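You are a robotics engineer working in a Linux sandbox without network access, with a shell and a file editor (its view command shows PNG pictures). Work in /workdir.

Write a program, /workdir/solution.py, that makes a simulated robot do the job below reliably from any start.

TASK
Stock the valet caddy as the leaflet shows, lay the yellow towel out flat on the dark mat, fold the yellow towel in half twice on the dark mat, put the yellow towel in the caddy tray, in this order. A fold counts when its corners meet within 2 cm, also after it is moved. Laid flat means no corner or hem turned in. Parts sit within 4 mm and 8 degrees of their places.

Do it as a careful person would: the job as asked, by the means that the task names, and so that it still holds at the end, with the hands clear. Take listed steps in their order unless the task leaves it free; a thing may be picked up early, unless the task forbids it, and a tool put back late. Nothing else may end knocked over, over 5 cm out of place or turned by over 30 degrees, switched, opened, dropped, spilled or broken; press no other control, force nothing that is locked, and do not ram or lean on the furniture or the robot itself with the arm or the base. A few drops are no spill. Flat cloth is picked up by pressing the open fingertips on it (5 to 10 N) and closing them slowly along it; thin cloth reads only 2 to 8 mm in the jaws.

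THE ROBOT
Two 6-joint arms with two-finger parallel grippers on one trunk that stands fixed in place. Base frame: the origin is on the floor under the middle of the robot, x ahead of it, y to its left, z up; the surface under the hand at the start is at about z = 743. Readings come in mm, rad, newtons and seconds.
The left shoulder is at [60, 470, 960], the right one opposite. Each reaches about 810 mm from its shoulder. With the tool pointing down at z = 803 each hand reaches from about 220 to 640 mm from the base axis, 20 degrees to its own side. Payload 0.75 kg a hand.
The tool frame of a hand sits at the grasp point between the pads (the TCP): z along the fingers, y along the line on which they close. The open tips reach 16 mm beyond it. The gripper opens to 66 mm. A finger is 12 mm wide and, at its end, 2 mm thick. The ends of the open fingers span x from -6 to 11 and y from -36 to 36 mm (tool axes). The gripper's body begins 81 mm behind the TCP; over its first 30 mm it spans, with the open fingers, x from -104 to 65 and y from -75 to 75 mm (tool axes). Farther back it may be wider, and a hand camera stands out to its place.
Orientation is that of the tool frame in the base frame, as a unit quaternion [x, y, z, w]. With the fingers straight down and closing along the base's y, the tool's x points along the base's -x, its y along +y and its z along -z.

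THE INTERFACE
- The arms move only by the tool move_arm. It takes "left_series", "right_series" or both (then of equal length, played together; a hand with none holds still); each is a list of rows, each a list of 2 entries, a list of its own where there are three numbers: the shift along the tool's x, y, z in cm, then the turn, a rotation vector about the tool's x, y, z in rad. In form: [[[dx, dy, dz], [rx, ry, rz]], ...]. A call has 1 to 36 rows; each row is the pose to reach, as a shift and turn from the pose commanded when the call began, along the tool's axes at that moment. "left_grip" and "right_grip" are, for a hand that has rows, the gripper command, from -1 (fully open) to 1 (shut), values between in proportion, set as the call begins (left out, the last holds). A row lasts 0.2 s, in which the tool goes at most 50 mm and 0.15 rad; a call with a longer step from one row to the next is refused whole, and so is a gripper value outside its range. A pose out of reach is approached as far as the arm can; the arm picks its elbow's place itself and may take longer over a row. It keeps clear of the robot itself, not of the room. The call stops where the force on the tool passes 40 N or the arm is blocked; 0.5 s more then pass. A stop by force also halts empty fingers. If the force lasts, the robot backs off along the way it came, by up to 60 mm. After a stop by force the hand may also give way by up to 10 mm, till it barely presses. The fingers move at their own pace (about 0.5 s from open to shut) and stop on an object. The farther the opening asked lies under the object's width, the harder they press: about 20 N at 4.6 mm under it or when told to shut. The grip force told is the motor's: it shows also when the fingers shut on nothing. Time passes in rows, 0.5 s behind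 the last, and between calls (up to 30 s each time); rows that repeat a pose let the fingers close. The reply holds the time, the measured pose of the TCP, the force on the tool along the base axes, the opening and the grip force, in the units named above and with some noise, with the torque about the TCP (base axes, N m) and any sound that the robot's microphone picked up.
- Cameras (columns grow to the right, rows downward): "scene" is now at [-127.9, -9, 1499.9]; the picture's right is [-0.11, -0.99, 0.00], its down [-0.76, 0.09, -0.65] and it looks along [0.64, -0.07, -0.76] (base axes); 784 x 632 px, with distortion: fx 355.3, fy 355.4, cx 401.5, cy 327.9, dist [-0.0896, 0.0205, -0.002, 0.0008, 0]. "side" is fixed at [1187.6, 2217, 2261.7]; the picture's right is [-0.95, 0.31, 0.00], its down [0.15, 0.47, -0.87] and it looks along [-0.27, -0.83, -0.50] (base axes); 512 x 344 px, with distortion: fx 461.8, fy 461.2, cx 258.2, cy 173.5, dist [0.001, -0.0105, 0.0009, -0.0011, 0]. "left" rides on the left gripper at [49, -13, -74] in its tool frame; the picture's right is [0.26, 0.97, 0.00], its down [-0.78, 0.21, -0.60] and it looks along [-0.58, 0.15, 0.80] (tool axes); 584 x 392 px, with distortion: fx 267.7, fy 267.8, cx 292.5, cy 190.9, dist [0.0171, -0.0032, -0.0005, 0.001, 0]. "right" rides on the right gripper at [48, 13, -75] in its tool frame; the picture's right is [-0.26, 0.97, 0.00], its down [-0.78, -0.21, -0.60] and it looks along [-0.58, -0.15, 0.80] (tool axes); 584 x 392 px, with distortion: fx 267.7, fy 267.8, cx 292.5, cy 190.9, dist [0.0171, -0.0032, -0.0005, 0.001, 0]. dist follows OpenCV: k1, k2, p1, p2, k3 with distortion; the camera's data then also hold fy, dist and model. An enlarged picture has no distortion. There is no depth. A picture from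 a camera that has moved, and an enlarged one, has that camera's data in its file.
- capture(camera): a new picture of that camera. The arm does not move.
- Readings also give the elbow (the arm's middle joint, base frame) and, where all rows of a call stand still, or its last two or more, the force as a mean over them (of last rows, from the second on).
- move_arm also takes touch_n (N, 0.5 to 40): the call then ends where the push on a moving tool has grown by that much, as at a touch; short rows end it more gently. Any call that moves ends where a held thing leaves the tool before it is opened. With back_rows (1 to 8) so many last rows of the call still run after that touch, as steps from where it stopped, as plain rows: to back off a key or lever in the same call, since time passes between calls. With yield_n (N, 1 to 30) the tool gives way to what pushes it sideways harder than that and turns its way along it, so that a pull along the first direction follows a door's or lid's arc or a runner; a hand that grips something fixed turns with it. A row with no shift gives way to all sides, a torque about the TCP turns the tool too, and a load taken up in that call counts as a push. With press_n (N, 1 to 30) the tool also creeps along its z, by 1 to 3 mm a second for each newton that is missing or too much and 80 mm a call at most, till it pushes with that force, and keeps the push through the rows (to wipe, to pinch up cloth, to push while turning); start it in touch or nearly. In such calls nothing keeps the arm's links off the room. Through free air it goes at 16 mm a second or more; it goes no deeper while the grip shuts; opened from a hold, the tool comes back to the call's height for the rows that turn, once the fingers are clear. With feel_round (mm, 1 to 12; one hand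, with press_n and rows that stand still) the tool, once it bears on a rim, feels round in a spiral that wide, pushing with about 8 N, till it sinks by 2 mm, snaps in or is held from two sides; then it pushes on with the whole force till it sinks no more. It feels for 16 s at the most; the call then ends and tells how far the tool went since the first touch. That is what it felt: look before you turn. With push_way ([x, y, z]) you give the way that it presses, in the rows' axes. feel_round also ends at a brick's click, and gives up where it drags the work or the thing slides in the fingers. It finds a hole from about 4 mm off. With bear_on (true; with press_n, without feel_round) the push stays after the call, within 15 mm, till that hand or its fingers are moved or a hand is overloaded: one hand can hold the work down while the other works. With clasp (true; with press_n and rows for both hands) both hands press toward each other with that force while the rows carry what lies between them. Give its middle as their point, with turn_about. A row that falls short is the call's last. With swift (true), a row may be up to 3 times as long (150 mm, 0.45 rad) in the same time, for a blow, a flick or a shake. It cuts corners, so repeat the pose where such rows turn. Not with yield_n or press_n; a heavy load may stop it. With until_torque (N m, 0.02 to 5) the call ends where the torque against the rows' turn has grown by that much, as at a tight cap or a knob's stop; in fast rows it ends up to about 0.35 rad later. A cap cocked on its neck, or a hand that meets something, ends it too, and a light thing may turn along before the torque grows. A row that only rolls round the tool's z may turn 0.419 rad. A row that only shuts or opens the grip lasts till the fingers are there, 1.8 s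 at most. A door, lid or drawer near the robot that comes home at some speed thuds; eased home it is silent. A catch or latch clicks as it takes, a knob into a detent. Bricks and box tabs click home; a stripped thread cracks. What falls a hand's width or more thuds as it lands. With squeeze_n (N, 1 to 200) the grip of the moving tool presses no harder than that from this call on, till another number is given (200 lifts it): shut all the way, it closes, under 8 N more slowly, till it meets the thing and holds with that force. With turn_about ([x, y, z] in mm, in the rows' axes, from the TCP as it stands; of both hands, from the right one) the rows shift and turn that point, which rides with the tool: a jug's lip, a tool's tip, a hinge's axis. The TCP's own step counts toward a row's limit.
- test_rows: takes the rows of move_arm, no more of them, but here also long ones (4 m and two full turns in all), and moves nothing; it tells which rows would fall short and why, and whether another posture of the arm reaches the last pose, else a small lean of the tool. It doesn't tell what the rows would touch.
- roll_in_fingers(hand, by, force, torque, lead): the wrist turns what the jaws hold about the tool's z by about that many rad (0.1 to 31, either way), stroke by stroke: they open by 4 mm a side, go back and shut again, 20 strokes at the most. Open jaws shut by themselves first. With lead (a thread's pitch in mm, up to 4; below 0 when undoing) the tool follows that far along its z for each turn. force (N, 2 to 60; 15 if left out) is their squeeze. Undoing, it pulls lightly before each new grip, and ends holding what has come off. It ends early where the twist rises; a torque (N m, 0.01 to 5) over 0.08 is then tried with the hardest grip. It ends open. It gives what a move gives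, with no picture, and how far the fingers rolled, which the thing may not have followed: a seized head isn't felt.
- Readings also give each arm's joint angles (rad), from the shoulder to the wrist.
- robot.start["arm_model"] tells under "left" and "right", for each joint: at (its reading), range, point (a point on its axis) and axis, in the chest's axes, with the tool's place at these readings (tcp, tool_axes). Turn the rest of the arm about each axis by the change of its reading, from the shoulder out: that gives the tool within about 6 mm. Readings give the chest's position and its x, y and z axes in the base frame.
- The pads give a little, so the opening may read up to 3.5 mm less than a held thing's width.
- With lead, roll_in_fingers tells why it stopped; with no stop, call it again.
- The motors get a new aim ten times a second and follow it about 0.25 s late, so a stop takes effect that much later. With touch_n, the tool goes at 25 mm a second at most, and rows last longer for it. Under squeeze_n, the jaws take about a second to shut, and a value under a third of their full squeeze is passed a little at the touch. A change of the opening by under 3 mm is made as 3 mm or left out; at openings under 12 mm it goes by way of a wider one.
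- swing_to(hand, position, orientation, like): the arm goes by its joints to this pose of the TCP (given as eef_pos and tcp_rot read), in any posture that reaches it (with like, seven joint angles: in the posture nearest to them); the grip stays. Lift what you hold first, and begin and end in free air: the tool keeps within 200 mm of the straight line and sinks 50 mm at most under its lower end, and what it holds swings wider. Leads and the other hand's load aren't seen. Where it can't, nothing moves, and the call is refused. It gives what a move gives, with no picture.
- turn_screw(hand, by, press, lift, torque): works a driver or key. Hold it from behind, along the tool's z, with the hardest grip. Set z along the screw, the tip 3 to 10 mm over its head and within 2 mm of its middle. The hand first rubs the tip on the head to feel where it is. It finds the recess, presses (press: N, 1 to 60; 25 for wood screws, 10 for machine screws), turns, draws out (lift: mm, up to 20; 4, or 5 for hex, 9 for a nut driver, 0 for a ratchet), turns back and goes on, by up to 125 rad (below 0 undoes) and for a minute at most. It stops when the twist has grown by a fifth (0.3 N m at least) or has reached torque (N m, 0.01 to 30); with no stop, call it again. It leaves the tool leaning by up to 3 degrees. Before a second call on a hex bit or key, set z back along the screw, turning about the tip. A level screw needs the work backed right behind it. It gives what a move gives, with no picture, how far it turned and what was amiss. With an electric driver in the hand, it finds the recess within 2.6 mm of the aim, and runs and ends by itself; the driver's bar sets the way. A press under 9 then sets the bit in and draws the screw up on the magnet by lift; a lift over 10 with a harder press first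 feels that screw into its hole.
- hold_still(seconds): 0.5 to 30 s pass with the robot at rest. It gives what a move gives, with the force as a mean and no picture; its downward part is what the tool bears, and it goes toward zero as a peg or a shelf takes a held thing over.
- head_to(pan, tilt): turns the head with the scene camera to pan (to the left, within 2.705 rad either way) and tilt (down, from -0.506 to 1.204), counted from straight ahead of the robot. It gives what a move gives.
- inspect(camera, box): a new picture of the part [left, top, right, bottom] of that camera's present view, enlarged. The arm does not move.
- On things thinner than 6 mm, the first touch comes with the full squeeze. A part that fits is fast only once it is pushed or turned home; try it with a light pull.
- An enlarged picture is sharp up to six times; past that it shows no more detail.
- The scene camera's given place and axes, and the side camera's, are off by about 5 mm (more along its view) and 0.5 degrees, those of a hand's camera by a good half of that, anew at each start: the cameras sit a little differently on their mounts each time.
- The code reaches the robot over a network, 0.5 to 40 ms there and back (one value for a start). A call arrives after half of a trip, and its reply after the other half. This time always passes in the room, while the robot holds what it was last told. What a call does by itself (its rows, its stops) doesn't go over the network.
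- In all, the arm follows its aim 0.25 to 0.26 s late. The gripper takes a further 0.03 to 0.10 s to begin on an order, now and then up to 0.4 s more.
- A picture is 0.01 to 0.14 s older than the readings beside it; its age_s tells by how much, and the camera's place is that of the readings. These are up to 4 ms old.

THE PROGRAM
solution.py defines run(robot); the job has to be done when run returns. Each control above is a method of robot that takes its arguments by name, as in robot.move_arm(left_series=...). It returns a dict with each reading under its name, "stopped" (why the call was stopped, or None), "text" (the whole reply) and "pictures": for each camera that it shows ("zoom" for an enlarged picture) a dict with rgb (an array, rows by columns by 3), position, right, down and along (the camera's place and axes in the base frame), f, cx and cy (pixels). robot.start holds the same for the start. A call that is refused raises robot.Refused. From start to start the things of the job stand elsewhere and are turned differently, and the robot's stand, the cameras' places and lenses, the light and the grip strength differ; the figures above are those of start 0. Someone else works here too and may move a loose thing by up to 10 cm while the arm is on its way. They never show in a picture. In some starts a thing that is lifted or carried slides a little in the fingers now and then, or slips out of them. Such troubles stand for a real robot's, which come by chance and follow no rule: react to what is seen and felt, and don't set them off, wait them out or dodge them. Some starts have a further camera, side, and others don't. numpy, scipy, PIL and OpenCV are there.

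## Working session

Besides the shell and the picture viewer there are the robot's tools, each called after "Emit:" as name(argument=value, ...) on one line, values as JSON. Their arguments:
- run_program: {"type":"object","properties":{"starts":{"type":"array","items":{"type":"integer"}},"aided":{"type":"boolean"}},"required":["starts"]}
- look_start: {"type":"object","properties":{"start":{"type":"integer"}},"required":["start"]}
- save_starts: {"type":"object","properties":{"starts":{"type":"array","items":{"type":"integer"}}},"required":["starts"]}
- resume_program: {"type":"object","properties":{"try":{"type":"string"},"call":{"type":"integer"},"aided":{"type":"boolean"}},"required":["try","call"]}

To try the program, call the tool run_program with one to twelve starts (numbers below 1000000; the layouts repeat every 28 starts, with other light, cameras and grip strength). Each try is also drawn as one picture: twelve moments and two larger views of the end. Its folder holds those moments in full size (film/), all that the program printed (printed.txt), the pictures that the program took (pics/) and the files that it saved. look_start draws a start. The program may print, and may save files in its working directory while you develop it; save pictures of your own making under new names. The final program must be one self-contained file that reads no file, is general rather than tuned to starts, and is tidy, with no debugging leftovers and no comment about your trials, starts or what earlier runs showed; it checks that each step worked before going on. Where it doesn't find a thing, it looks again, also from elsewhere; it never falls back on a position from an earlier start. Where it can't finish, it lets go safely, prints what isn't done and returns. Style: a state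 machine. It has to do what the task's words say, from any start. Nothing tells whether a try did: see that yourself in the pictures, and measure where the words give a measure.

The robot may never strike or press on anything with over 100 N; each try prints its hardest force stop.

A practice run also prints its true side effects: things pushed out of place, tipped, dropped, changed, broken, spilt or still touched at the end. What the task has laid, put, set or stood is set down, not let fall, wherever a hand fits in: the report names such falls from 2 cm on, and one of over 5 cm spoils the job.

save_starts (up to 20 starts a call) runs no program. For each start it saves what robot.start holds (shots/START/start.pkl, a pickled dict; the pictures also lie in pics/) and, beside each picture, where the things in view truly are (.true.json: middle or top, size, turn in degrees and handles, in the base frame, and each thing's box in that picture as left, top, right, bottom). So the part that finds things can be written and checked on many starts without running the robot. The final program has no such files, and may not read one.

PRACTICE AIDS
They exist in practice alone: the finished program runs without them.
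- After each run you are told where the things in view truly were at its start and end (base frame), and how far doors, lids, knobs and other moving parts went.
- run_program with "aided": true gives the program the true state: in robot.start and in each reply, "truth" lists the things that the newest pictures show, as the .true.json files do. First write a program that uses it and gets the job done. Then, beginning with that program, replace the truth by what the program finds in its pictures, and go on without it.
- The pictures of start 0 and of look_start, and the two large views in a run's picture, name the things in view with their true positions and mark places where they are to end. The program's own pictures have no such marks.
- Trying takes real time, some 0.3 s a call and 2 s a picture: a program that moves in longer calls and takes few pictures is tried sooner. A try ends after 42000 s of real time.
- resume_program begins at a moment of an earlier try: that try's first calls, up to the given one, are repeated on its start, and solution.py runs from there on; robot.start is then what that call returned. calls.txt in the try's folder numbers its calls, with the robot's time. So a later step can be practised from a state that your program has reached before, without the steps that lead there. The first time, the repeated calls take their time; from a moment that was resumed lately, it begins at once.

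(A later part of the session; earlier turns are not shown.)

```bash
cd /workdir; cat src/90_towel_job.py
```

```text
EASY_REACH = np.array([428.0, 0.0])         # both hands reach the near and far hem of a towel that lies here
OPENING_SPOT = np.array([428.0, 55.0])      # and here also its right hem
FOLDED_X = 462.0                            # the far edge of the folded towel
FOLDING = [(197, 175), (168, 133), (150, 112)]    # the fingertips' way: short of the other hem, and height
UNFURLING = {1: -4.0, 2: 8.0}               # so far a hem of so many layers creeps on when it is let go


@dataclass
class Hold:
    """How a hand is to take a hem."""
    corner: int
    yaw: float
    tilt: float = 0.0
    inset: float = 20.0     # from the corner along the hem


class Job(Stocking):
    """The further states, which spread, fold and stow the towel."""

    def __init__(self, robot):
        super().__init__(robot)
        self.towel = None       # its outline as last seen
        self.left_at = None     # where it was last put down
        self.shunned = None     # a point at which it has no corner to be taken
        self.last_way = STILL   # the way in which it was last drawn out flat
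        self.turns = {}         # for each hand that holds a corner, the yaw at which to lay it
        self.stack = None       # the corner of the folded towel at which its own four corners lie
        self.spreads = 0        # how often it has been spread since it was opened out

    @property
    def own_arm(self):
        """The arm on whose side the mat lies."""
        return self.rig.left if self.mat.origin[1] > 15 else self.rig.right

    def free_near(self, spot, size=SIDE):
        """The point nearest to a spot at which a hand fits between a square of cloth and the stocked caddy."""
        return np.array([spot[0], max([spot[1]] + [foot[1] + size / 2 + 118 for _, foot in self.standing()])])

    def on_mat_near(self, spot, size=SIDE):
        """The like, for a square that is to lie wholly on the mat."""
        play = MAT_HALF - size / 2 - [9, 22]
        return np.clip(self.free_near(spot, size), self.mat.origin - play, self.mat.origin + play)

    @property
    def mat_is_far(self):
        """Whether one hand does not get down to the far hem of a towel on the mat."""
        return length(self.on_mat_near(EASY_REACH) - EASY_REACH) > 55

    def on_mat(self, outline):
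        return bool(np.all(np.abs(self.mat.local(outline.border)) < MAT_HALF + FRINGE))

    def seek_towel(self):
        spots = [self.left_at] * (self.left_at is not None) + list(self.mat.world([[100, 370], [0, 0], [0, -400]]))
        for spot in spots:
            self.towel = scan(self.rig, self.rig.arms, spot, 430 if self.towel else 330)
            if len(self.towel.border):
                self.left_at = self.towel.middle
                return self.towel
        raise Trouble("the towel is not to be seen")

    def find_towel(self):
        """Looks at the towel and decides what it needs next."""
        for arm in self.rig.arms:
            arm.obstacles = self.standing()
        outline = self.seek_towel()
        towel('scan')  # dev
        if (outline.is_flat() and self.on_mat(outline) and abs(outline.box()[0].yaw) < 0.3
                and outline.quad()[:, 0].min() > DECK_X + 76):
            return State.FOLD_ONCE
        return State.SPREAD if self.spreads < 4 and self.best_hem() else State.DRAW_OUT

    def corner_pinch(self, arm, corner, inward, along, turn, laid_yaw):
        """The place at which to pinch near a corner, so that the hand has about the laid yaw
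        once it has made a turn."""
        middle = beside_corner(corner, inward, along)
        return pinch_place(arm, middle, inward, self.level_at(middle) + 1.5, laid_yaw - turn)

    def draw_out(self):
        """Hangs the towel from its best corner and draws it out along the bench."""
        rig, (left, right) = self.rig, self.rig.arms
        inner, scale = (self.towel.middle, 40) if self.shunned is None else (self.shunned, 8)
        for corner in sorted(self.towel.corners(), key=lambda corner: corner.flaw - length(corner.point - inner) / scale):
            along, inward = sorted(corner.ways, key=lambda way: way @ across(corner.inward))
            turn = wrap(-math.pi / 4 - bearing(inward))
            place = self.corner_pinch(left, corner.point, inward, along, turn, -0.7 * math.pi)
            if place:
                break
        else:
            return self.fetch()
        trace('corner', corner.point, corner.flaw, corner.parts, corner.runs, place.yaw, turn)  # dev
        rig.rest(right)
        self.shunned = place.tip[:2]
        if not pinch(rig, left, place):
            raise Trouble("the fingers did not catch the towel")
        drop = math.sqrt(2) * SIDE - 40
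        start = np.array([max(self.mat.origin[0] - 120, 325), max(self.mat.origin[1] - 170, -160)])
        yaw = min(place.yaw + turn + 2 * math.pi * np.arange(-1, 2), key=lambda yaw: abs(yaw + 0.7))
        self.left_at, self.shunned, self.spreads = np.array([start[0], 180.0]), None, 0
        lead(rig, {left: [at(place.tip[:2] + 50 * corner.inward, MAT_Z + drop + 25)]}, speed=160)
        lead(rig, {left: [at(start, MAT_Z + drop + 25)]}, {left: yaw}, pause=4)
        lead(rig, {left: [[start[0], y, MAT_Z + z] for y, z in ((start[1] + 100, drop - 40), (290, 50), (350, 25))]})
        towel('kite')  # dev
        return State.DOUBLE

    def fetch(self):
        """Brings a towel that the left hand does not reach to the middle."""
        arm, middle = self.rig.right, self.towel.middle
        self.rig.rest(self.rig.left)
        places = [pinch_place(arm, middle, across(heading(yaw)), CLOTH_Z + 8, yaw)
                  for yaw in arm.azimuth(middle) + np.arange(-2.4, 2.5, 0.4)]
        if not pinch(self.rig, arm, max(filter(None, places), default=None,
                                        key=lambda place: clearance(place, PINCH_OPENING, self.standing()))):
            raise Trouble("the fingers did not catch the towel")
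        self.lay_down([arm])
        return State.FIND_TOWEL

    def double(self):
        """Takes the towel's trailing corner with the other hand and lays the towel down
        doubled, so that a corner next to the first one stands out on top."""
        rig, (left, right) = self.rig, self.rig.arms
        held = left.place.tip[:2]
        outline = glance(rig, right, held - 1.15 * SIDE * LEFTWARD)
        tip = outline.border[length(outline.border - held).argmax()]
        near = outline.border[length(outline.border - tip) < 80]
        inward = unit(unit(near - tip).sum(0))
        trace('tip', tip, length(tip - held), inward, [(c.point, c.flaw, c.runs) for c in outline.corners()[:1]])  # dev
        if length(tip - held) < 1.05 * SIDE:
            raise Trouble("the towel is not held by a corner")
        for middle, way in ((tip + 56 * inward - 13 * across(inward), inward), (tip + 35 * inward, across(inward))):
            if pinch(rig, right, pinch_place(right, middle, way, self.level_at(middle) + 1.5, 0.3)):
                break
        else:
            raise Trouble("the fingers did not catch the towel")
        drop, width = 0.72 * SIDE, span(rig) - 2
        end = np.array([DECK_X + drop + 125, max(self.mat.origin[1] + 55, -90)])
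        track = laying(end, AHEAD, drop, 70.0, 24.0)
        lifted = at(between_hands(rig) - 50 * LEFTWARD, track[0, 2])
        self.left_at = end - 80 * AHEAD
        lead(rig, abreast(rig, [lifted, track[0] + [45, 10, 0]], width),
             {right: right.place.yaw + wrap(math.pi / 2 - bearing(inward))})
        width = stretch(rig, 365.0)
        lead(rig, abreast(rig, track[:1], width), pause=3)
        towel('hang1')  # dev
        lead(rig, abreast(rig, track[1:], width), speed=110)
        unpinch(rig, {right: -LEFTWARD})
        towel('triangle')  # dev
        return State.TAKE_SECOND

    def take_second(self):
        """Takes the corner next to the one that the left hand holds."""
        rig, (left, right) = self.rig, self.rig.arms
        held = left.place.tip[:2]
        outline = glance(rig, right, held - [0.65 * SIDE, 0.65 * SIDE])
        corners = [corner for corner in outline.corners() if 0.72 < length(corner.point - held) / SIDE < 1.06]
        trace('second', [(c.point, c.flaw, c.runs, length(c.point - held)) for c in corners[:2]])  # dev
        if not corners or corners[0].flaw > 8:
            raise Trouble("no second corner of the towel stands out")
        corner = corners[0]
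        along, inward = sorted(corner.ways, key=lambda way: -way @ (held - corner.point))
        turn = -bearing(inward)
        place, laid_yaw = self.corner_pinch(right, corner.point, inward, along, turn, math.pi / 2), left.place.yaw + math.pi / 4
        if length(corner.point - held) < 270:
            lead(rig, {left: [left.place.tip + 10 * UP]}, tilts={left: 0.5}, speed=10)
        if not pinch(rig, right, place):
            raise Trouble("the fingers did not catch the towel")
        self.turns = {left: laid_yaw, right: place.yaw + turn}
        return State.OPEN_OUT

    def lay_out(self, middle, way):
        """Draws the towel, which hangs from two pinches, out flat along a way."""
        rig = self.rig
        track = laying(middle + (SIDE / 2 - 88) * way, way, SIDE - 60, 35.0, 38.0)
        track[:, 0] = track[:, 0].clip(DECK_X + 35, 655)
        self.left_at, self.shunned, self.last_way = middle, None, way
        width = stretch(rig, SIDE - HEM_INSET)
        lead(rig, abreast(rig, track[:1], width), pause=4)
        lead(rig, abreast(rig, track[1:], width), speed=110)
        towel('laid2'); trace('span', span(rig), width, 'middle', middle)  # dev
        unpinch(rig, {arm: way + 0.2 * arm.side * LEFTWARD for arm in rig.arms}, 55 * way)

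    def open_out(self):
        """Lifts the towel by the two corners and lays it out."""
        rig, middle, top = self.rig, self.free_near(OPENING_SPOT), MAT_Z + SIDE - 25
        width, way = min(span(rig), SIDE - 2 * HEM_INSET - 20), unit((rig.left.place.tip - rig.right.place.tip)[:2])
        lead(rig, abreast(rig, [at(between_hands(rig) + 60 * AHEAD, top)], width, way))
        lead(rig, abreast(rig, [at(middle, top)], width), self.turns)
        self.lay_out(middle, -AHEAD)
        return State.FIND_TOWEL

    def best_hem(self):
        """For the best hem that both hands reach, their places at it, the way from it inward and
        the way in which to lay it out; None if no hem will do."""
        options = []
        for flaw, corners, inward in self.towel.hems():
            way = AHEAD if inward[0] < -0.7 else -AHEAD
            arms, turn = self.rig.arms[::-int(way[0])], wrap(bearing(-way) - bearing(inward))
            trace('hem', flaw, inward)  # dev
            if flaw > 9 or self.shunned is not None and length(np.mean(corners, 0) - self.shunned) < 80:
                continue
            places = {arm: self.corner_pinch(arm, corner, inward, unit(other - corner), turn, -arm.side * math.pi / 2)
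                      for arm, corner, other in zip(arms, corners, corners[::-1])}
            if all(places.values()):
                flaw += 1.5 * (inward @ self.last_way < -0.7) + 4 * (way[0] > 0 and self.mat_is_far)
                options.append((flaw, (places, inward, way)))
        return min(options, key=lambda option: option[0])[1] if options else None

    def spread(self):
        """Lifts the towel by its best hem and lays it out anew."""
        rig, (places, inward, way) = self.rig, self.best_hem()
        self.spreads += 1
        trace('VARIANT spread', np.round(inward))  # dev
        for arm in rig.arms:
            rig.rest(arm)
        for arm, place in places.items():
            if not pinch(rig, arm, place):
                raise Trouble("the fingers did not catch the towel")
        middle = self.free_near(OPENING_SPOT) if way[0] > 0 and self.mat_is_far else self.on_mat_near(EASY_REACH)
        hoist(rig, inward, at([EASY_REACH[0], middle[1]], MAT_Z + SIDE - 25), wrap(bearing(-way) - bearing(inward)))
        self.lay_out(middle, way)
        return State.FIND_TOWEL

    def hem_places(self, holds, layers):
        """For each hand its corner and the place at which to scoop the hem up; and the way inward."""
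        corners, inward = self.towel.hem(*(hold.corner for hold in holds.values()))
        places = {}
        for (arm, hold), corner, other in zip(holds.items(), corners, corners[::-1]):
            held = corner + (FRINGE + HEM_GRASP) * inward + hold.inset * unit(other - corner)
            places[arm] = scoop_place(arm, held, inward, self.level_at(held), layers, hold.yaw, hold.tilt)
        return dict(zip(holds, corners)), places, inward

    def take_hem(self, holds, layers):
        """Scoops a hem up near its corners. Returns the way from it into the towel, and how far
        each hand holds it from its corner, along that way and to the left of it."""
        rig, offsets = self.rig, {}
        corners, places, inward = self.hem_places(holds, layers)
        for arm in rig.arms:
            rig.rest(arm)
        hover(rig, places, SCOOP_OPENING)
        for arm, place in places.items():
            offsets[arm] = Frame(corners[arm], bearing(inward)).local(scoop(rig, arm, place, inward))
            if not has_cloth(arm):
                raise Trouble("the fingers did not catch the towel's hem")
        return inward, offsets

    def smooth_corner(self, arm, number, level):
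        """Strokes a corner of the towel's outline flat."""
        corners = self.towel.quad()
        outward = unit(sum(unit(corners[number] - corners[number - step]) for step in (1, 3)))
        self.rig.rest(self.rig.other(arm))
        smooth(self.rig, arm, corners[number], outward, level)
        with suppress(Trouble): view = peer(self.rig, arm, corners[number], outward, 0.3); refresh_truth(); keep('peer', view, p=corners[number], outward=outward)  # dev

    def fold(self, holds, layers, slide):
        """Lifts a hem and draws it back till the other one has slid so far; then lays it on that one."""
        rig, tilts = self.rig, {arm: hold.tilt for arm, hold in holds.items()}
        way, offsets = self.take_hem(holds, layers)
        other_hem = Frame(between_hands(rig) + (SIDE - HEM_GRASP - slide) * way, bearing(way))
        tracks = {arm: [at(other_hem.world([-back, 0]) + 0.99 * (arm.place.tip[:2] - between_hands(rig)), MAT_Z + height)
                        for back, height in [(SIDE - HEM_GRASP - slide - 10, 70)] + FOLDING] for arm in holds}
        self.left_at = other_hem.world([-SIDE / 4, 0])
        towel('held'); trace('ERR held', *offsets.values(), slide, [arm.width for arm in holds])  # dev
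        lead(rig, {arm: track[:2] for arm, track in tracks.items()}, tilts=tilts, speed=90, pause=2)
        towel('pulled'); snap('p', at(self.left_at, 790.), (120, 190, 50))  # dev
        lead(rig, {arm: track[2:] for arm, track in tracks.items()}, tilts=tilts, speed=90, pause=3)
        corners = {arm: self.lower_corner(arm, other_hem, offsets[arm][1]) for arm in holds if tilts[arm] == 0}
        yaw = other_hem.yaw + np.mean([corner.yaw - other_hem.yaw for corner in corners.values()])
        spots = {arm: Frame(corner.origin, yaw).world(offsets[arm] * [-1, 1] - [UNFURLING[layers], 0])
                 for arm, corner in corners.items()}
        way, width, goals = heading(yaw), 0.99 * span(rig), {}
        for arm in sorted(holds, key=tilts.get, reverse=True):
            other, outward = rig.other(arm), -np.sign(offsets[arm][1]) * across(way)
            if arm not in spots:
                spots[arm] = spots[other] + width * outward + (offsets[other] - offsets[arm])[0] * way
            spot = spots[arm] + (width - length(spots[arm] - spots[other])) / 2 * outward
            goals[arm] = at(spot, MAT_Z + 7 + 2 * layers * LAYER + 8 * math.sin(tilts[arm]))
        lead(rig, {arm: [goal + at(-90 * way, 65.0), goal + at(-48 * way, 28.0), goal + 4 * UP] for arm, goal in goals.items()},
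             {arm: arm.place.yaw + yaw - other_hem.yaw for arm in holds}, tilts, speed=70, pause=2)
        for _ in range(2):
            rig.go({arm: arm.place.with_tip(goal) for arm, goal in goals.items()}, speed=30, pause=2)
        towel('placed'); trace('ERR tips', *[arm.place.tip - goal for arm, goal in goals.items()], *[arm.place.lean for arm in goals], [arm.width for arm in goals]); [jaws(rig, arm) for arm in goals]  # dev
        let_lie(rig, {arm: way for arm in holds})
        self.withdraw()
        self.seek_towel()
        trace('FOLD rough', fold_dist(towel('rough')))  # dev

    def lower_corner(self, arm, hem, inset):
        """The corner of the lying hem that a hand sees ahead of it, and the heading square to that hem."""
        way, guess = heading(hem.yaw), hem.world([0, hem.local(arm.place.tip)[1] - inset])
        view = self.rig.look(arm)
        outline = Outline([view], guess, 200)
        corner = outline.corner_near(guess, [-way, np.sign(inset) * across(way)])
        keep('lower', view, guess=guess, side=arm.side)  # dev
        if corner is None:
            raise Trouble("the towel's other hem is not to be seen")
        ahead, aside = Frame(corner, hem.yaw).local(outline.edge_points()).T
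        edge = (np.abs(aside) > 12) & (np.abs(aside) < 125) & (np.abs(ahead) < 6 + 0.25 * np.abs(aside))
        turn = -np.polyfit(aside[edge], ahead[edge], 1)[0] if edge.sum() > 60 else 0.0
        trace('ERR lower', arm.name, guess, corner, turn, edge.sum())  # dev
        return Frame(corner, hem.yaw + turn)

    def fold_once(self):
        """Lays the near hem on the far one."""
        left, right = self.rig.arms
        slide = self.towel.quad()[[FAR_LEFT, FAR_RIGHT], 0].mean() - FOLDED_X
        self.fold({left: Hold(NEAR_LEFT, math.pi / 2), right: Hold(NEAR_RIGHT, -math.pi / 2)}, 1, slide)
        sides, self.shunned, self.spreads = np.tile([HALF, WHOLE], 2), self.left_at - SIDE / 4 * AHEAD, 0
        if not self.towel.measures(sides, 30, 30, 40):
            raise Trouble("the first fold is not even")
        self.smooth_corner(left, FAR_LEFT, MAT_Z + 2 * LAYER)
        self.smooth_corner(right, FAR_RIGHT, MAT_Z + 2 * LAYER)
        self.seek_towel().measures(sides, 25, 25, 25)
        trace('FOLD1', fold_dist(towel('fold1')))  # dev
        if np.sort(fold_dist(towel('fold1')))[1] > 28: raise Trouble('truly bad')  # dev
        return State.FOLD_AGAIN

    def turn_towel(self):
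        """Takes the towel by its fold and lays it down with its ends near and far."""
        rig = self.rig
        inward, _ = self.take_hem({arm: Hold(number, -math.pi / 2, inset=45.0)
                                   for arm, number in zip(rig.arms, (NEAR_LEFT, NEAR_RIGHT))}, 2)
        end = np.array([DECK_X + 100 + SIDE / 2, min(-80, self.mat.origin[1] + MAT_HALF[1] - SIDE / 2 + 12)])
        track = laying(end, -LEFTWARD, SIDE / 2 - HEM_GRASP, 40.0, 12.0)
        self.left_at = end + SIDE / 6 * LEFTWARD
        towel('held4'); trace('ERR', [arm.width for arm in rig.arms])  # dev
        width = hoist(rig, inward, track[0], wrap(math.pi / 2 - bearing(inward)))
        towel('hung4'); snap('p', track[0] - 70 * UP, (170, 120, 80))  # dev
        lead(rig, abreast(rig, track[1:], width, -AHEAD), speed=70)
        towel('laid4'); trace('ERR', *[arm.place.lean for arm in rig.arms])  # dev
        let_lie(rig, {arm: -LEFTWARD for arm in rig.arms})
        self.withdraw()
        if not self.seek_towel().measures(np.tile([WHOLE, HALF], 2), 25, 25, 25):
            raise Trouble("the first fold has come undone")
        trace('TURNED', fold_dist(towel('turned')))  # dev
        return State.FOLD_AGAIN

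    def fold_again(self):
        """Lays the near end of the folded towel on the far one."""
        left, right = self.rig.arms
        self.fold({right: Hold(NEAR_RIGHT, -math.pi / 2, tilt=-0.5, inset=28.0),
                   left: Hold(NEAR_LEFT, math.pi / 2, tilt=-0.2, inset=24.0)}, 2, 80.0)
        self.shunned = self.left_at - SIDE / 4 * AHEAD
        if not self.towel.measures(HALF, 35, 35, 40):
            raise Trouble("the second fold is not even")
        trace('FOLD2', fold_dist(towel('fold2')))  # dev
        return State.STOW

    def withdraw(self):
        """Raises both hands and parts them."""
        self.rig.go({arm: arm.within_reach(arm.place.at_height(HOVER_Z).shifted([-20, 90 * arm.side, 0]))
                     for arm in self.rig.arms})

    def stowings(self):
        """The ways to take the folded towel by one of its open edges and lay it squarely into the tray,
        each with the strain that it puts on the right hand's reach."""
        arm = self.rig.right
        packet = Frame(self.towel.quad().mean(0), self.towel.box()[0].yaw)
        for numbers in self.edges:
            corners, inward = self.towel.hem(*numbers)
            held = np.mean(corners, 0) + (FRINGE + STACK_GRASP) * inward
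            place = scoop_place(arm, held, inward, MAT_Z, 4, arm.azimuth(held), grasp=STACK_GRASP)
            for quarters in range(-6, 7) if place else ():
                laid = Frame(self.caddy.world(TRAY_MIDDLE), self.caddy.yaw + quarters * math.pi / 2)
                end, turn = laid.world(packet.local(held)), laid.yaw - packet.yaw
                way = -heading(bearing(inward) + turn)
                last = Place(at(end, TRAY_Z + TIP + 14), place.yaw + turn)
                if (arm.reaches(last, last.shifted(at(25 * way, 30.0))) and abs(last.yaw - arm.azimuth(end)) < 2.4
                        and clearance(last.shifted(at(20 * way, 20.0)), SCOOP_OPENING, arm.obstacles) > 5):
                    strain = length(place.lean) + 2 * abs(heading(place.yaw) @ inward) + 0.1 * abs(turn)
                    yield strain, place, inward, last, way

    def stow(self):
        """Takes the folded towel by all its layers and lays it into the tray."""
        rig, arm = self.rig, self.rig.right
        rig.rest(rig.left)
        self.locate_caddy()
        options = sorted(self.stowings(), key=lambda option: option[0])
        trace('VARIANT stow', [(o[0], np.round(o[2]), np.round(o[4])) for o in options])  # dev
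        if not options:
            raise Trouble("the folded towel or the tray is out of reach")
        _, place, inward, last, way = options[0]
        held = scoop(rig, arm, place, inward, STACK_GRASP)
        trace('FOLD held', fold_dist(towel('held3')), arm.width)  # dev
        drop = SIDE / 2 - STACK_GRASP
        track = laying(last.point[:2], way, drop, 25.0, 16.0)
        high = HOLE_Z + BOTTLE.height + drop + 45
        self.left_at, self.shunned = self.caddy.world(TRAY_MIDDLE), track[0, :2]
        lead(rig, {arm: [at(held + 20 * inward, MAT_Z + 0.5 * drop), at(held + 0.6 * drop * inward, MAT_Z + drop),
                         at(held + 0.6 * drop * inward, high)]}, speed=90)
        trace('FOLD hung', fold_dist(towel('hang4')), arm.width); snap('p', arm.place.tip - 60 * UP, (90, 110, 80))  # dev
        lead(rig, {arm: [at(track[0], high)]}, {arm: last.yaw}, speed=100)
        lead(rig, {arm: track[:1]}, pause=3)
        snap('p', at(self.caddy.world(TRAY_MIDDLE), 810.0), (100, 100, 80))  # dev
        lead(rig, {arm: track[1:]}, speed=70)
        trace('FOLD in', fold_dist(towel('in'))); jaws(rig, arm)  # dev
        let_lie(rig, {arm: way})
        return State.CHECK_TRAY

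    def check_tray(self):
        rig = self.rig
        self.towel = scan(rig, [rig.right], self.left_at, 330)
        c = towel('tray'); trace('TRAY', self.caddy.local(self.towel.middle) - TRAY_MIDDLE, fold_dist(c)); closeup(rig, rig.right, c.mean(0), 'p')  # dev
        if not self.towel.measures(HALF, 45, 35, 50):
            raise Trouble("the towel does not lie folded in the tray")
        rig.rest(rig.right)
        return State.DONE

    def lay_down(self, holders):
        """Puts down the towel, however it hangs from the hands, where both reach it."""
        rig, drop = self.rig, SIDE if len(holders) == 2 else 1.3 * SIDE
        for arm in set(rig.arms) - set(holders):
            rig.rest(arm)
        width = min(span(rig), SIDE - 2 * HEM_INSET) * (len(holders) - 1)
        track = np.array([at(EASY_REACH + [x, 0], MAT_Z + z) for x, z in ((170, drop + 30), (150, 0.8 * drop), (-110, 15))])
        self.left_at, self.shunned = EASY_REACH, track[-1, :2]
        lead(rig, {arm: [at(arm.place.tip, track[0, 2]), *abreast(rig, track, width)[arm]] for arm in holders})
        let_lie(rig, {arm: -AHEAD for arm in holders})

    def let_go(self):
        """Puts down whatever the hands hold."""
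        super().let_go()
        holders = [arm for arm in self.rig.arms if has_cloth(arm)]
        if any(arm.place.tip[2] > MAT_Z + 45 for arm in holders):
            self.lay_down(holders)
        elif holders:
            self.shunned = holders[0].place.tip[:2]
            let_lie(self.rig, {arm: STILL for arm in holders})
```

```bash
cd /workdir; cat src/00_head.py src/10_geometry.py src/20_arm.py
```

```text
"""Stocks the valet caddy, then spreads, folds and stows the yellow towel."""
import copy
import itertools
import math
import re
from collections import Counter
from contextlib import suppress
from dataclasses import dataclass, field, replace
from enum import Enum, auto

import cv2
import numpy as np
from scipy import ndimage
from scipy.optimize import least_squares, linear_sum_assignment
from scipy.spatial.transform import Rotation

# Lengths are in mm and angles in rad, in the robot's base frame unless noted.
UP = np.array([0.0, 0.0, 1.0])
MAT_Z = 743.0
BENCH_Z = 740.0
MAT_HALF = np.array([200.0, 210.0])
WORK_AREA = np.array([[-235.0, -480.0], [200.0, 548.0]])    # the bench, from the mat's middle
DECK_X, DECK_Z = 170.0, 835.0       # front edge and top of the robot's own deck
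TIP = 16.0                          # the fingertips reach this far beyond the TCP
FULL_OPENING = 66.0
TRAVEL_Z = 1010.0                   # a held bottle clears the standing ones


class Trouble(Exception):
    """A step did not work out; the state machine decides what to do about it."""


# ---------------------------------------------------------------- geometry

def turned(vector):
    """The rotation matrix of a rotation vector."""
    return cv2.Rodrigues(np.asarray(vector, float))[0]


def turn_of(matrix):
    """The rotation vector of a rotation matrix."""
    return Rotation.from_matrix(matrix).as_rotvec()


def length(vector):
    return np.linalg.norm(vector, axis=-1)


def unit(vector):
    vector = np.asarray(vector, float)
    return vector / (length(vector)[..., None] + 1e-9)


def wrap(angle):
    return (angle + math.pi) % (2 * math.pi) - math.pi


def bearing(vector):
    return math.atan2(vector[1], vector[0])


def heading(angle):
    return np.stack([np.cos(angle), np.sin(angle)], -1)


def across(vector):
    """A plane vector turned a quarter turn to the left."""
    vector = np.asarray(vector, float)
    return np.stack([-vector[..., 1], vector[..., 0]], -1)


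def at(xy, z):
    """Plane points raised to the height z."""
    xy = np.asarray(xy, float)[..., :2]
    return np.concatenate([xy, np.broadcast_to(z, xy.shape[:-1])[..., None]], -1)


@dataclass
class Frame:
    """A position and heading on the bench."""
    origin: np.ndarray
    yaw: float

    def world(self, local):
        local = np.asarray(local, float)
        x = heading(self.yaw)
        return self.origin + local[..., :1] * x + local[..., 1:2] * across(x)

    def local(self, world):
        x = heading(self.yaw)
        offset = np.asarray(world, float)[..., :2] - self.origin
        return np.stack([offset @ x, offset @ across(x)], -1)


@dataclass
class Place:
    """A tool pose: the TCP, the heading the hand camera looks in when the fingers point
    down, and the lean of the fingers from the vertical (direction times angle)."""
    point: np.ndarray
    yaw: float
    lean: np.ndarray = field(default_factory=lambda: np.zeros(2))

    @property
    def axes(self):
        tilt = turned([self.lean[1], -self.lean[0], 0.0])
        return tilt @ turned(self.yaw * UP) @ np.diag([-1.0, 1.0, -1.0])

    @property
    def tip(self):
        return self.point + TIP * self.axes[:, 2]

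    def world(self, local):
        return self.point + np.asarray(local, float) @ self.axes.T

    def local(self, world):
        return (np.asarray(world, float) - self.point) @ self.axes

    def shifted(self, shift):
        return replace(self, point=self.point + shift)

    def at_height(self, z):
        return replace(self, point=at(self.point, z))

    def with_tip(self, tip):
        return self.shifted(tip - self.tip)

    def toward(self, other, share):
        return Place(self.point + share * (other.point - self.point),
                     self.yaw + share * (other.yaw - self.yaw),
                     self.lean + share * (other.lean - self.lean))


class View:
    """A picture with the place and lens of the camera that took it."""

    def __init__(self, picture):
        self.rgb = np.ascontiguousarray(picture["rgb"])
        self.origin = np.array(picture["position"], float)
        u, _, v = np.linalg.svd(np.array([picture["right"], picture["down"], picture["along"]]))
        self.axes = (u @ v).T
        self.lens = np.array([[picture["f"], 0, picture["cx"]],
                              [0, picture.get("fy", picture["f"]), picture["cy"]], [0, 0, 1.0]])
        self.distortion = np.array(picture.get("dist", np.zeros(5)), float)
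        self.size = np.array(self.rgb.shape[1::-1])
        self.free = np.ones(self.rgb.shape[:2], bool)       # not hidden by the fingers

    def project(self, points):
        local = (np.asarray(points, float) - self.origin) @ self.axes
        depth = np.maximum(local[..., 2], 1e-3)
        x, y = local[..., 0] / depth, local[..., 1] / depth
        square = np.minimum(x * x + y * y, 4.0)
        k1, k2, p1, p2, k3 = self.distortion
        gain = 1 + square * (k1 + square * (k2 + square * k3))
        x, y = np.clip(x, -9, 9), np.clip(y, -9, 9)
        u = x * gain + 2 * p1 * x * y + p2 * (square + 2 * x * x)
        v = y * gain + 2 * p2 * x * y + p1 * (square + 2 * y * y)
        return np.stack([u, v], -1) * self.lens.diagonal()[:2] + self.lens[:2, 2]

    def sight(self, pixels):
        """The directions of pixels in the camera's own axes."""
        pixels = np.asarray(pixels, float)
        flat = cv2.undistortPoints(pixels.reshape(-1, 1, 2), self.lens, self.distortion)
        return at(flat.reshape(pixels.shape), 1.0)

    def on_level(self, pixels, z):
        rays = self.sight(pixels) @ self.axes.T
        return self.origin + rays * ((z - self.origin[2]) / np.minimum(rays[..., 2:], -1e-3))

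    def sample(self, image, points, outside=0.0):
        return pick(image, self.project(points), outside)

    def behind(self, bodies):
        """A copy in which convex bodies, each given by points, hide a part of the picture."""
        hidden = np.zeros(self.free.shape, np.uint8)
        for points in bodies:
            pixels = self.project(points).clip(-5000, 5000).round().astype(np.int32)
            cv2.fillConvexPoly(hidden, cv2.convexHull(pixels), 1)
        view = copy.copy(self)
        view.free = self.free & ~grown(hidden, 0.02 * self.lens[0, 0])
        return view

    def sees(self, points):
        return self.sample(self.free.astype(np.float32), points) > 0.99


def pick(image, pixels, outside=0.0):
    """The values of an image at fractional pixels."""
    image = np.asarray(image, np.float32)
    flat = np.asarray(pixels, np.float32).reshape(-1, 2)
    count = len(flat)
    grid = np.resize(flat, (count // 1024 + 1, 1024, 2)) if count else np.zeros((1, 1, 2), np.float32)
    values = cv2.remap(image, grid, None, cv2.INTER_LINEAR, borderValue=(outside,) * 4)
    return values.reshape(-1, *image.shape[2:])[:count].reshape(pixels.shape[:-1] + image.shape[2:])


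def blurred(image, sigma):
    return cv2.GaussianBlur(np.asarray(image, np.float32), (0, 0), sigma)


def disc(radius):
    return cv2.getStructuringElement(cv2.MORPH_ELLIPSE, (2 * int(radius) + 1,) * 2)


def grown(mask, radius):
    return cv2.dilate(mask.astype(np.uint8), disc(radius)) > 0


def shrunk(mask, radius):
    return cv2.erode(mask.astype(np.uint8), disc(radius)) > 0


# ---------------------------------------------------------------- the arms

class Arm:
    """One arm's kinematics, with its calibrated joint offsets and its joints' friction."""

    JOINTS = [0, 1, 3, 4, 5, 6]
    LAG_RISING = np.array([3.0, 10.0, 8.0, 3.0, 2.0, 4.0]) / 1000
    LAG_FALLING = np.array([-3.0, -25.0, -6.0, -3.0, -9.0, -4.0]) / 1000
    LOWEST = np.array([-2.0, -1.2, 0.55, -1.5, 0.2, -2.9])
    HIGHEST = np.array([2.0, 1.05, 2.7, 1.5, 2.1, 2.9])

    def __init__(self, name, start):
        model, chest = start["arm_model"][name], np.array(start["chest position"])
        self.name = name
        self.side = 1.0 if name == "left" else -1.0
        self.home = np.array(model["at"])[self.JOINTS]
        self.home_axes = unit(np.array(model["axis"])[self.JOINTS])
        self.home_points = np.array(model["point"])[self.JOINTS] + chest
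        self.home_tcp = np.array(model["tcp"]) + chest
        self.home_tool = Rotation.from_matrix(np.array(model["tool_axes"]).T).as_matrix()
        self.shoulder = self.home_points[1]
        self.offsets = np.zeros(6)      # true joint angles less the readings
        self.mount = np.zeros(6)        # the camera's shift and turn on its mount
        self.lag = np.zeros(6)          # commanded joint angles less the readings
        self.gains = np.ones(3)         # the camera's white balance
        self.load = None                # the part that the fingers hold
        self.obstacles = []             # the parts that stand by while it handles the towel
        self.read(start)
        self.eye_point = self.eye(View(start["pictures"][name]))[0]

    def read(self, reply):
        rough = np.array(reply[self.name + "_joint angles"])[self.JOINTS]
        self.told_point = np.array(reply[self.name + "_eef_pos"])
        self.told_axes = Rotation.from_quat(reply[self.name + "_tcp_rot"]).as_matrix()
        self.joints = self.refine(self.told_point, self.told_axes, rough)[0]
        self.width = reply[self.name + "_width"]
        self.force = np.array(reply[self.name + "_contact_force"])

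    def forward(self, joints):
        """The TCP, the tool's axes and the Jacobian at these joint angles."""
        turn, shift = np.eye(3), np.zeros(3)
        axes, points = [], []
        for axis, point, angle in zip(self.home_axes, self.home_points, joints - self.home):
            axes.append(turn @ axis)
            points.append(turn @ point + shift)
            turn = turn @ turned(axis * angle)
            shift = points[-1] - turn @ point
        tcp = turn @ self.home_tcp + shift
        jacobian = np.hstack([np.cross(axes, tcp - np.array(points)), axes]).T
        return tcp, turn @ self.home_tool, jacobian

    def refine(self, point, axes, joints):
        for _ in range(20):
            tcp, tool, jacobian = self.forward(joints)
            error = np.r_[point - tcp, turn_of(axes @ tool.T)]
            if length(error[:3]) < 0.05 and length(error[3:]) < 2e-4:
                return joints, True
            step = np.linalg.lstsq(jacobian, error, rcond=None)[0]
            joints = joints + step * min(1.0, 0.5 / np.abs(step).max())
        return joints, False

    def azimuth(self, point):
        return bearing(point[:2] - self.shoulder[:2])

    def solve(self, place, slack=0.0):
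        """The joint readings that truly put the tool at a place; None if it is out of reach."""
        axes = place.axes
        wrist = place.point - length(self.home_tcp - self.home_points[4]) * axes[:, 2]
        if length(wrist - self.shoulder) > length(np.diff(self.home_points[[1, 2, 4]], axis=0)).sum():
            return None
        azimuth = self.azimuth(wrist)
        seed = np.array([-self.side * azimuth, 0.3, 1.3, 0.0, 1.2, self.side * (place.yaw - azimuth)])
        joints, found = self.refine(place.point, axes, seed)
        joints = joints - self.offsets
        within = np.all(joints > self.LOWEST - slack) and np.all(joints < self.HIGHEST + slack)
        return joints if found and within else None

    def reaches(self, *places):
        return all(self.solve(place) is not None for place in places)

    @property
    def place(self):
        """Where the tool truly is."""
        tcp, axes, _ = self.forward(self.joints + self.offsets)
        lean = unit(axes[:2, 2]) * math.acos(np.clip(-axes[2, 2], -1, 1))
        upright = turned([-lean[1], lean[0], 0.0]) @ axes
        near = self.side * (self.joints[5] + self.joints[3] - self.joints[0])
        return Place(tcp, near + wrap(bearing(-upright[:, 0]) - near), lean)

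    def lag_after(self, lag, step):
        """The friction's lag once the joints have been asked to turn by a step."""
        share = np.clip(np.abs(step) / 0.003, 0, 1)
        falling = self.LAG_FALLING.copy()
        falling[1] *= length(self.told_point[:2] - self.shoulder[:2]) / 330
        return lag + share * (np.where(step > 0, self.LAG_RISING, falling) - lag)

    def camera(self, joints, eye, offsets, mount):
        """The true origin and axes of the hand camera; eye is its told place on the tool."""
        tcp, axes, _ = self.forward(joints + offsets)
        return tcp + axes @ (eye[0] + mount[:3]), axes @ turned(mount[3:]) @ eye[1]

    def eye(self, view):
        return self.told_axes.T @ (view.origin - self.told_point), self.told_axes.T @ view.axes

    def finger_outlines(self):
        """For each finger, points in the tool's axes whose hull encloses it."""
        half = self.width / 2
        shape = np.array([[x, y, z] for z, xs, ys in FINGER_SECTIONS for x in xs for y in ys])
        return [(shape + [0, half, 0]) * [1, side, 1] for side in (1, -1)]

    def leaning(self, point, yaw=None, most=0.7, spare=12.0):
        """The most upright place, leaning away from the shoulder, that reaches a point."""
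        way = unit(point[:2] - self.shoulder[:2])
        for angle in np.arange(0.0, most + 0.01, 0.05):
            place = Place(np.array(point, float), bearing(way) if yaw is None else yaw, way * angle)
            if self.reaches(place.shifted(at(way * spare, spare))):
                return place
        raise Trouble(f"the {self.name} hand does not reach {np.round(point)}")

    def aimed(self, target, distance, yaw, lean):
        """The place from which the camera sees a target just beyond the open fingertips."""
        axes = Place(target, yaw, lean).axes
        return Place(target - axes @ (self.eye_point + distance * SIGHT_LINE), yaw, lean)

    def viewpoints(self, target, distance, lowest):
        """Places from which to look down on a target, the best first and each from another side."""
        azimuth, found = self.azimuth(target), []
        for roll in (0.0, 0.8, -0.8, 1.6, -1.6, 2.4, -2.4):
            for outward in np.arange(0.0, 0.9, 0.1):
                lean = outward * heading(azimuth) - 0.3 * heading(azimuth + roll)
                place = self.aimed(target, distance, azimuth + roll, lean)
                if place.point[2] > lowest and self.reaches(place, self.aimed(target, distance, azimuth + roll, 0.9 * lean)):
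                    found.append((outward + 0.05 * abs(place.yaw - self.place.yaw), place))
                    break
        return [place for _, place in sorted(found, key=lambda pair: pair[0])]

    def within_reach(self, place):
        """A place in free air, leaning further out or in if that is needed to reach it."""
        way = unit(place.point[:2] - self.shoulder[:2])
        for angle in sorted(0.05 * np.arange(-10, 29), key=lambda angle: abs(angle - 0.01)):
            leant = replace(place, lean=place.lean + way * angle)
            if self.reaches(leant, leant.shifted(at(way * 8, 0.0))):
                return leant
        raise Trouble(f"the {self.name} hand does not reach {np.round(place.point)}")


SIGHT_LINE = np.array([-0.32, 0.0, 0.947])      # in the tool's axes
# A finger's cross sections in the tool's axes: z, its extent in x, and in y beyond the pad.
FINGER_SECTIONS = [(17.0, (-5.0, 7.0), (0.0, 3.0)),
                   (-14.0, (-8.0, 15.0), (0.0, 14.0)),
                   (-36.0, (-11.0, 17.0), (0.0, 38.0)),
                   (-70.0, (-16.0, 15.0), (0.0, 36.0))]
# The gripper's body as boxes in the tool's axes: its rail, its motor, its stalk and the camera.
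BODY = np.array([[[-25.0, -75.0, -111.0], [42.0, 75.0, -81.0]],
                 [[-28.0, -40.0, -170.0], [28.0, 40.0, -111.0]],
                 [[-104.0, -25.0, -150.0], [-28.0, 25.0, -95.0]],
                 [[35.0, -25.0, -90.0], [65.0, 25.0, -62.0]]])
BODY_POINTS = np.array([point for box in BODY for point in itertools.product(*np.linspace(*box, 6).T)])


def hands_apart(first, second):
    """The gap between the bodies of two hands at their places."""
    points = np.vstack([a.local(b.world(BODY_POINTS)) for a, b in ((first, second), (second, first))])[:, None]
    return float(length(np.maximum(BODY[:, 0] - points, points - BODY[:, 1]).clip(0)).min())


class Rig:
    """The robot's controls in terms of true places."""

    def __init__(self, robot):
        self.robot = robot
        self.left, self.right = self.arms = [Arm(name, robot.start) for name in ("left", "right")]

    def other(self, arm):
        return self.right if arm is self.left else self.left

    def _read(self, reply):
        for arm in self.arms:
            arm.read(reply)
        return reply

    def wait(self, seconds):
        self._read(self.robot.hold_still(seconds=seconds))

    @staticmethod
    def _steps(paths, speed):
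        """The paths cut into rows, with the same number of rows for each arm."""
        steps = {arm: [] for arm in paths}
        starts = {arm: arm.place for arm in paths}
        for goals in zip(*paths.values()):
            goals = dict(zip(paths, goals))
            count = max(max(length(goal.point - starts[arm].point),
                            330 * length(turn_of(goal.axes @ starts[arm].axes.T)),
                            330 * abs(goal.yaw - starts[arm].yaw))
                        for arm, goal in goals.items()) / (0.2 * speed)
            count = max(1, math.ceil(count))
            for arm, goal in goals.items():
                steps[arm] += [starts[arm].toward(goal, (i + 1) / count) for i in range(count)]
            starts = goals
        return steps

    def _keep_apart(self, ways):
        now = {arm: arm.place for arm in self.arms}
        least = min(5.0, hands_apart(*now.values()) - 2)
        for places in zip(*ways.values()):
            if hands_apart(*{**now, **dict(zip(ways, places))}.values()) < least:
                raise Trouble("the hands would meet")

    def move(self, paths, speed=200.0, opening=None, pause=0, **options):
        """Takes each arm through its places (mm a second); returns why it stopped, or None."""
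        paths = {arm: path if isinstance(path, list) else [path] for arm, path in paths.items()}
        plans, ways = {}, self._steps(paths, speed)
        self._keep_apart(ways)
        for arm, steps in ways.items():
            plans[arm] = [arm.solve(step, slack=0.1) for step in steps + steps[-1:] * pause]
            if any(joints is None for joints in plans[arm]):
                raise Trouble(f"a way is out of the {arm.name} hand's reach")
        first, count = 0, len(next(iter(plans.values())))
        while first < count:
            call = dict(options)
            lags = {}
            for arm, plan in plans.items():
                call[arm.name + "_series"], lags[arm] = self._rows(arm, plan[first:first + 36])
            stopped = self._call(call, plans, opening)
            for arm, lag in lags.items():
                arm.lag = lag * (0.0 if stopped else 1.0)
            brushed = re.search(r"row (\d+).*left the tool", stopped or "")
            if stopped and (not brushed or any(arm.load for arm in plans)):
                return stopped
            first += max(1, int(brushed[1]) - 1) if brushed else 36     # cloth that slides off is no hindrance
        short = any(length(arm.place.point - path[-1].point) > 25 for arm, path in paths.items())
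        return "a hand fell short" if short else None

    @staticmethod
    def _rows(arm, plan):
        """Rows that lead the joints by their friction's lag, and the lag at their end."""
        origin, axes, _ = arm.forward(arm.joints + arm.lag)
        rows, lag, last = [], arm.lag, arm.joints
        shift, turn = np.zeros(3), np.eye(3)
        for joints in plan:
            lag, last = arm.lag_after(lag, joints - last), joints
            tcp, tool, _ = arm.forward(joints + lag)
            step, swing = axes.T @ (tcp - origin) - shift, turn_of(turn.T @ axes.T @ tool)
            share = 1 / max(1.0, length(step) / 49, length(swing) / 0.147)
            shift, turn = shift + share * step, turn @ turned(share * swing)
            rows.append([(shift / 10).tolist(), turn_of(turn).tolist()])
        return rows, lag

    def _call(self, call, arms, opening):
        if opening is not None:
            for arm in arms:
                call[arm.name + "_grip"] = float(np.clip(1 - 2 * opening / FULL_OPENING, -1, 1))
        try:
            return self._read(self.robot.move_arm(**call))["stopped"]
        except self.robot.Refused as refusal:
            raise Trouble(f"a move was refused: {refusal}") from None

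    def allows(self, arm, place):
        """Whether the robot lets a hand go straight to a place, which may be near its own deck."""
        origin, axes, _ = arm.forward(arm.joints + arm.lag)
        joints = arm.solve(place, slack=0.1)
        if joints is None:
            return False
        tcp, tool, _ = arm.forward(joints)
        row = [(axes.T @ (tcp - origin) / 10).tolist(), turn_of(axes.T @ tool).tolist()]
        return "fall short" not in self.robot.test_rows(**{arm.name + "_series": [row]})["text"]

    def stay(self, arms, rows=1, opening=None, **options):
        """Rows that stand still, to work the fingers or to press."""
        call = {arm.name + "_series": [[[0, 0, 0], [0, 0, 0]]] * rows for arm in arms}
        return self._call({**call, **options}, arms, opening)

    def press(self, shifts, force, rows, opening=None, **options):
        """Presses hands down while each slides by its shift in all but the last two rows."""
        call = {"press_n": force}
        for arm, shift in shifts.items():
            step = at(shift, 0.0) @ arm.told_axes / 10
            call[arm.name + "_series"] = [[(min(1.0, row / (rows - 2)) * step).tolist(), [0, 0, 0]]
                                          for row in range(1, rows + 1)]
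        call["push_way"] = unit(sum(-UP @ arm.told_axes for arm in shifts)).tolist()
        return self._call({**call, **options}, list(shifts), opening)

    def go(self, paths, **options):
        """A move that has to reach its end."""
        stopped = self.move(paths, **options)
        if stopped:
            raise Trouble(f"a move ended early: {stopped}")

    def settle(self, arm, goal, spot=np.zeros(3), within=1.0, tries=3):
        """Corrects sideways until a spot that rides with the tool stands where the goal has it."""
        for _ in range(tries):
            here = arm.place
            miss = (goal.world(spot) - here.world(spot))[:2]
            trace('  settle', miss, here.point[2] - goal.point[2], length(here.lean - goal.lean) * 1000)  # dev
            if length(miss) < within:
                return
            self.go({arm: here.shifted(at(0.8 * miss, -0.7))}, pause=3)

    def travel(self, arm, goal, height=TRAVEL_Z, **options):
        """Goes up, over and down to a place."""
        here = arm.place
        path = [goal]
        if goal.point[2] < height - 5:
            path.insert(0, arm.within_reach(goal.at_height(height)))
        if here.point[2] < height - 15:
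            path.insert(0, arm.within_reach(here.at_height(height)))
        self.go({arm: path}, **options)

    def rest(self, arm):
        """Draws a hand back to its own side, out of the other's way."""
        goal = Place(at(arm.shoulder[:2] + [270.0, 0.0], TRAVEL_Z + 40), 0.0)
        if length(arm.place.point - goal.point) > 60:
            self.travel(arm, goal)

    def _true_view(self, arm, picture):
        view = View(picture)
        view.rgb = cv2.transform(view.rgb, np.diag(arm.gains))
        view.joints, view.eye = arm.joints, arm.eye(view)
        view.origin, view.axes = arm.camera(arm.joints, view.eye, arm.offsets, arm.mount)
        return view.behind([arm.place.world(outline) for outline in arm.finger_outlines()])

    def look(self, arm):
        return self._true_view(arm, self.robot.capture(camera=arm.name)["pictures"][arm.name])

    def enlarge(self, arm, view, points, margin=0.0):
        """An enlarged picture of the part of a present view that holds the points."""
        pixels = view.project(points).reshape(-1, 2)
        low = np.clip(pixels.min(0) - margin, 0, view.size - 12)
        high = np.clip(pixels.max(0) + margin, low + 10, view.size - 1)
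        reply = self.robot.inspect(camera=arm.name, box=[int(v) for v in (*low, *high)])
        return self._true_view(arm, reply["pictures"]["zoom"])
```

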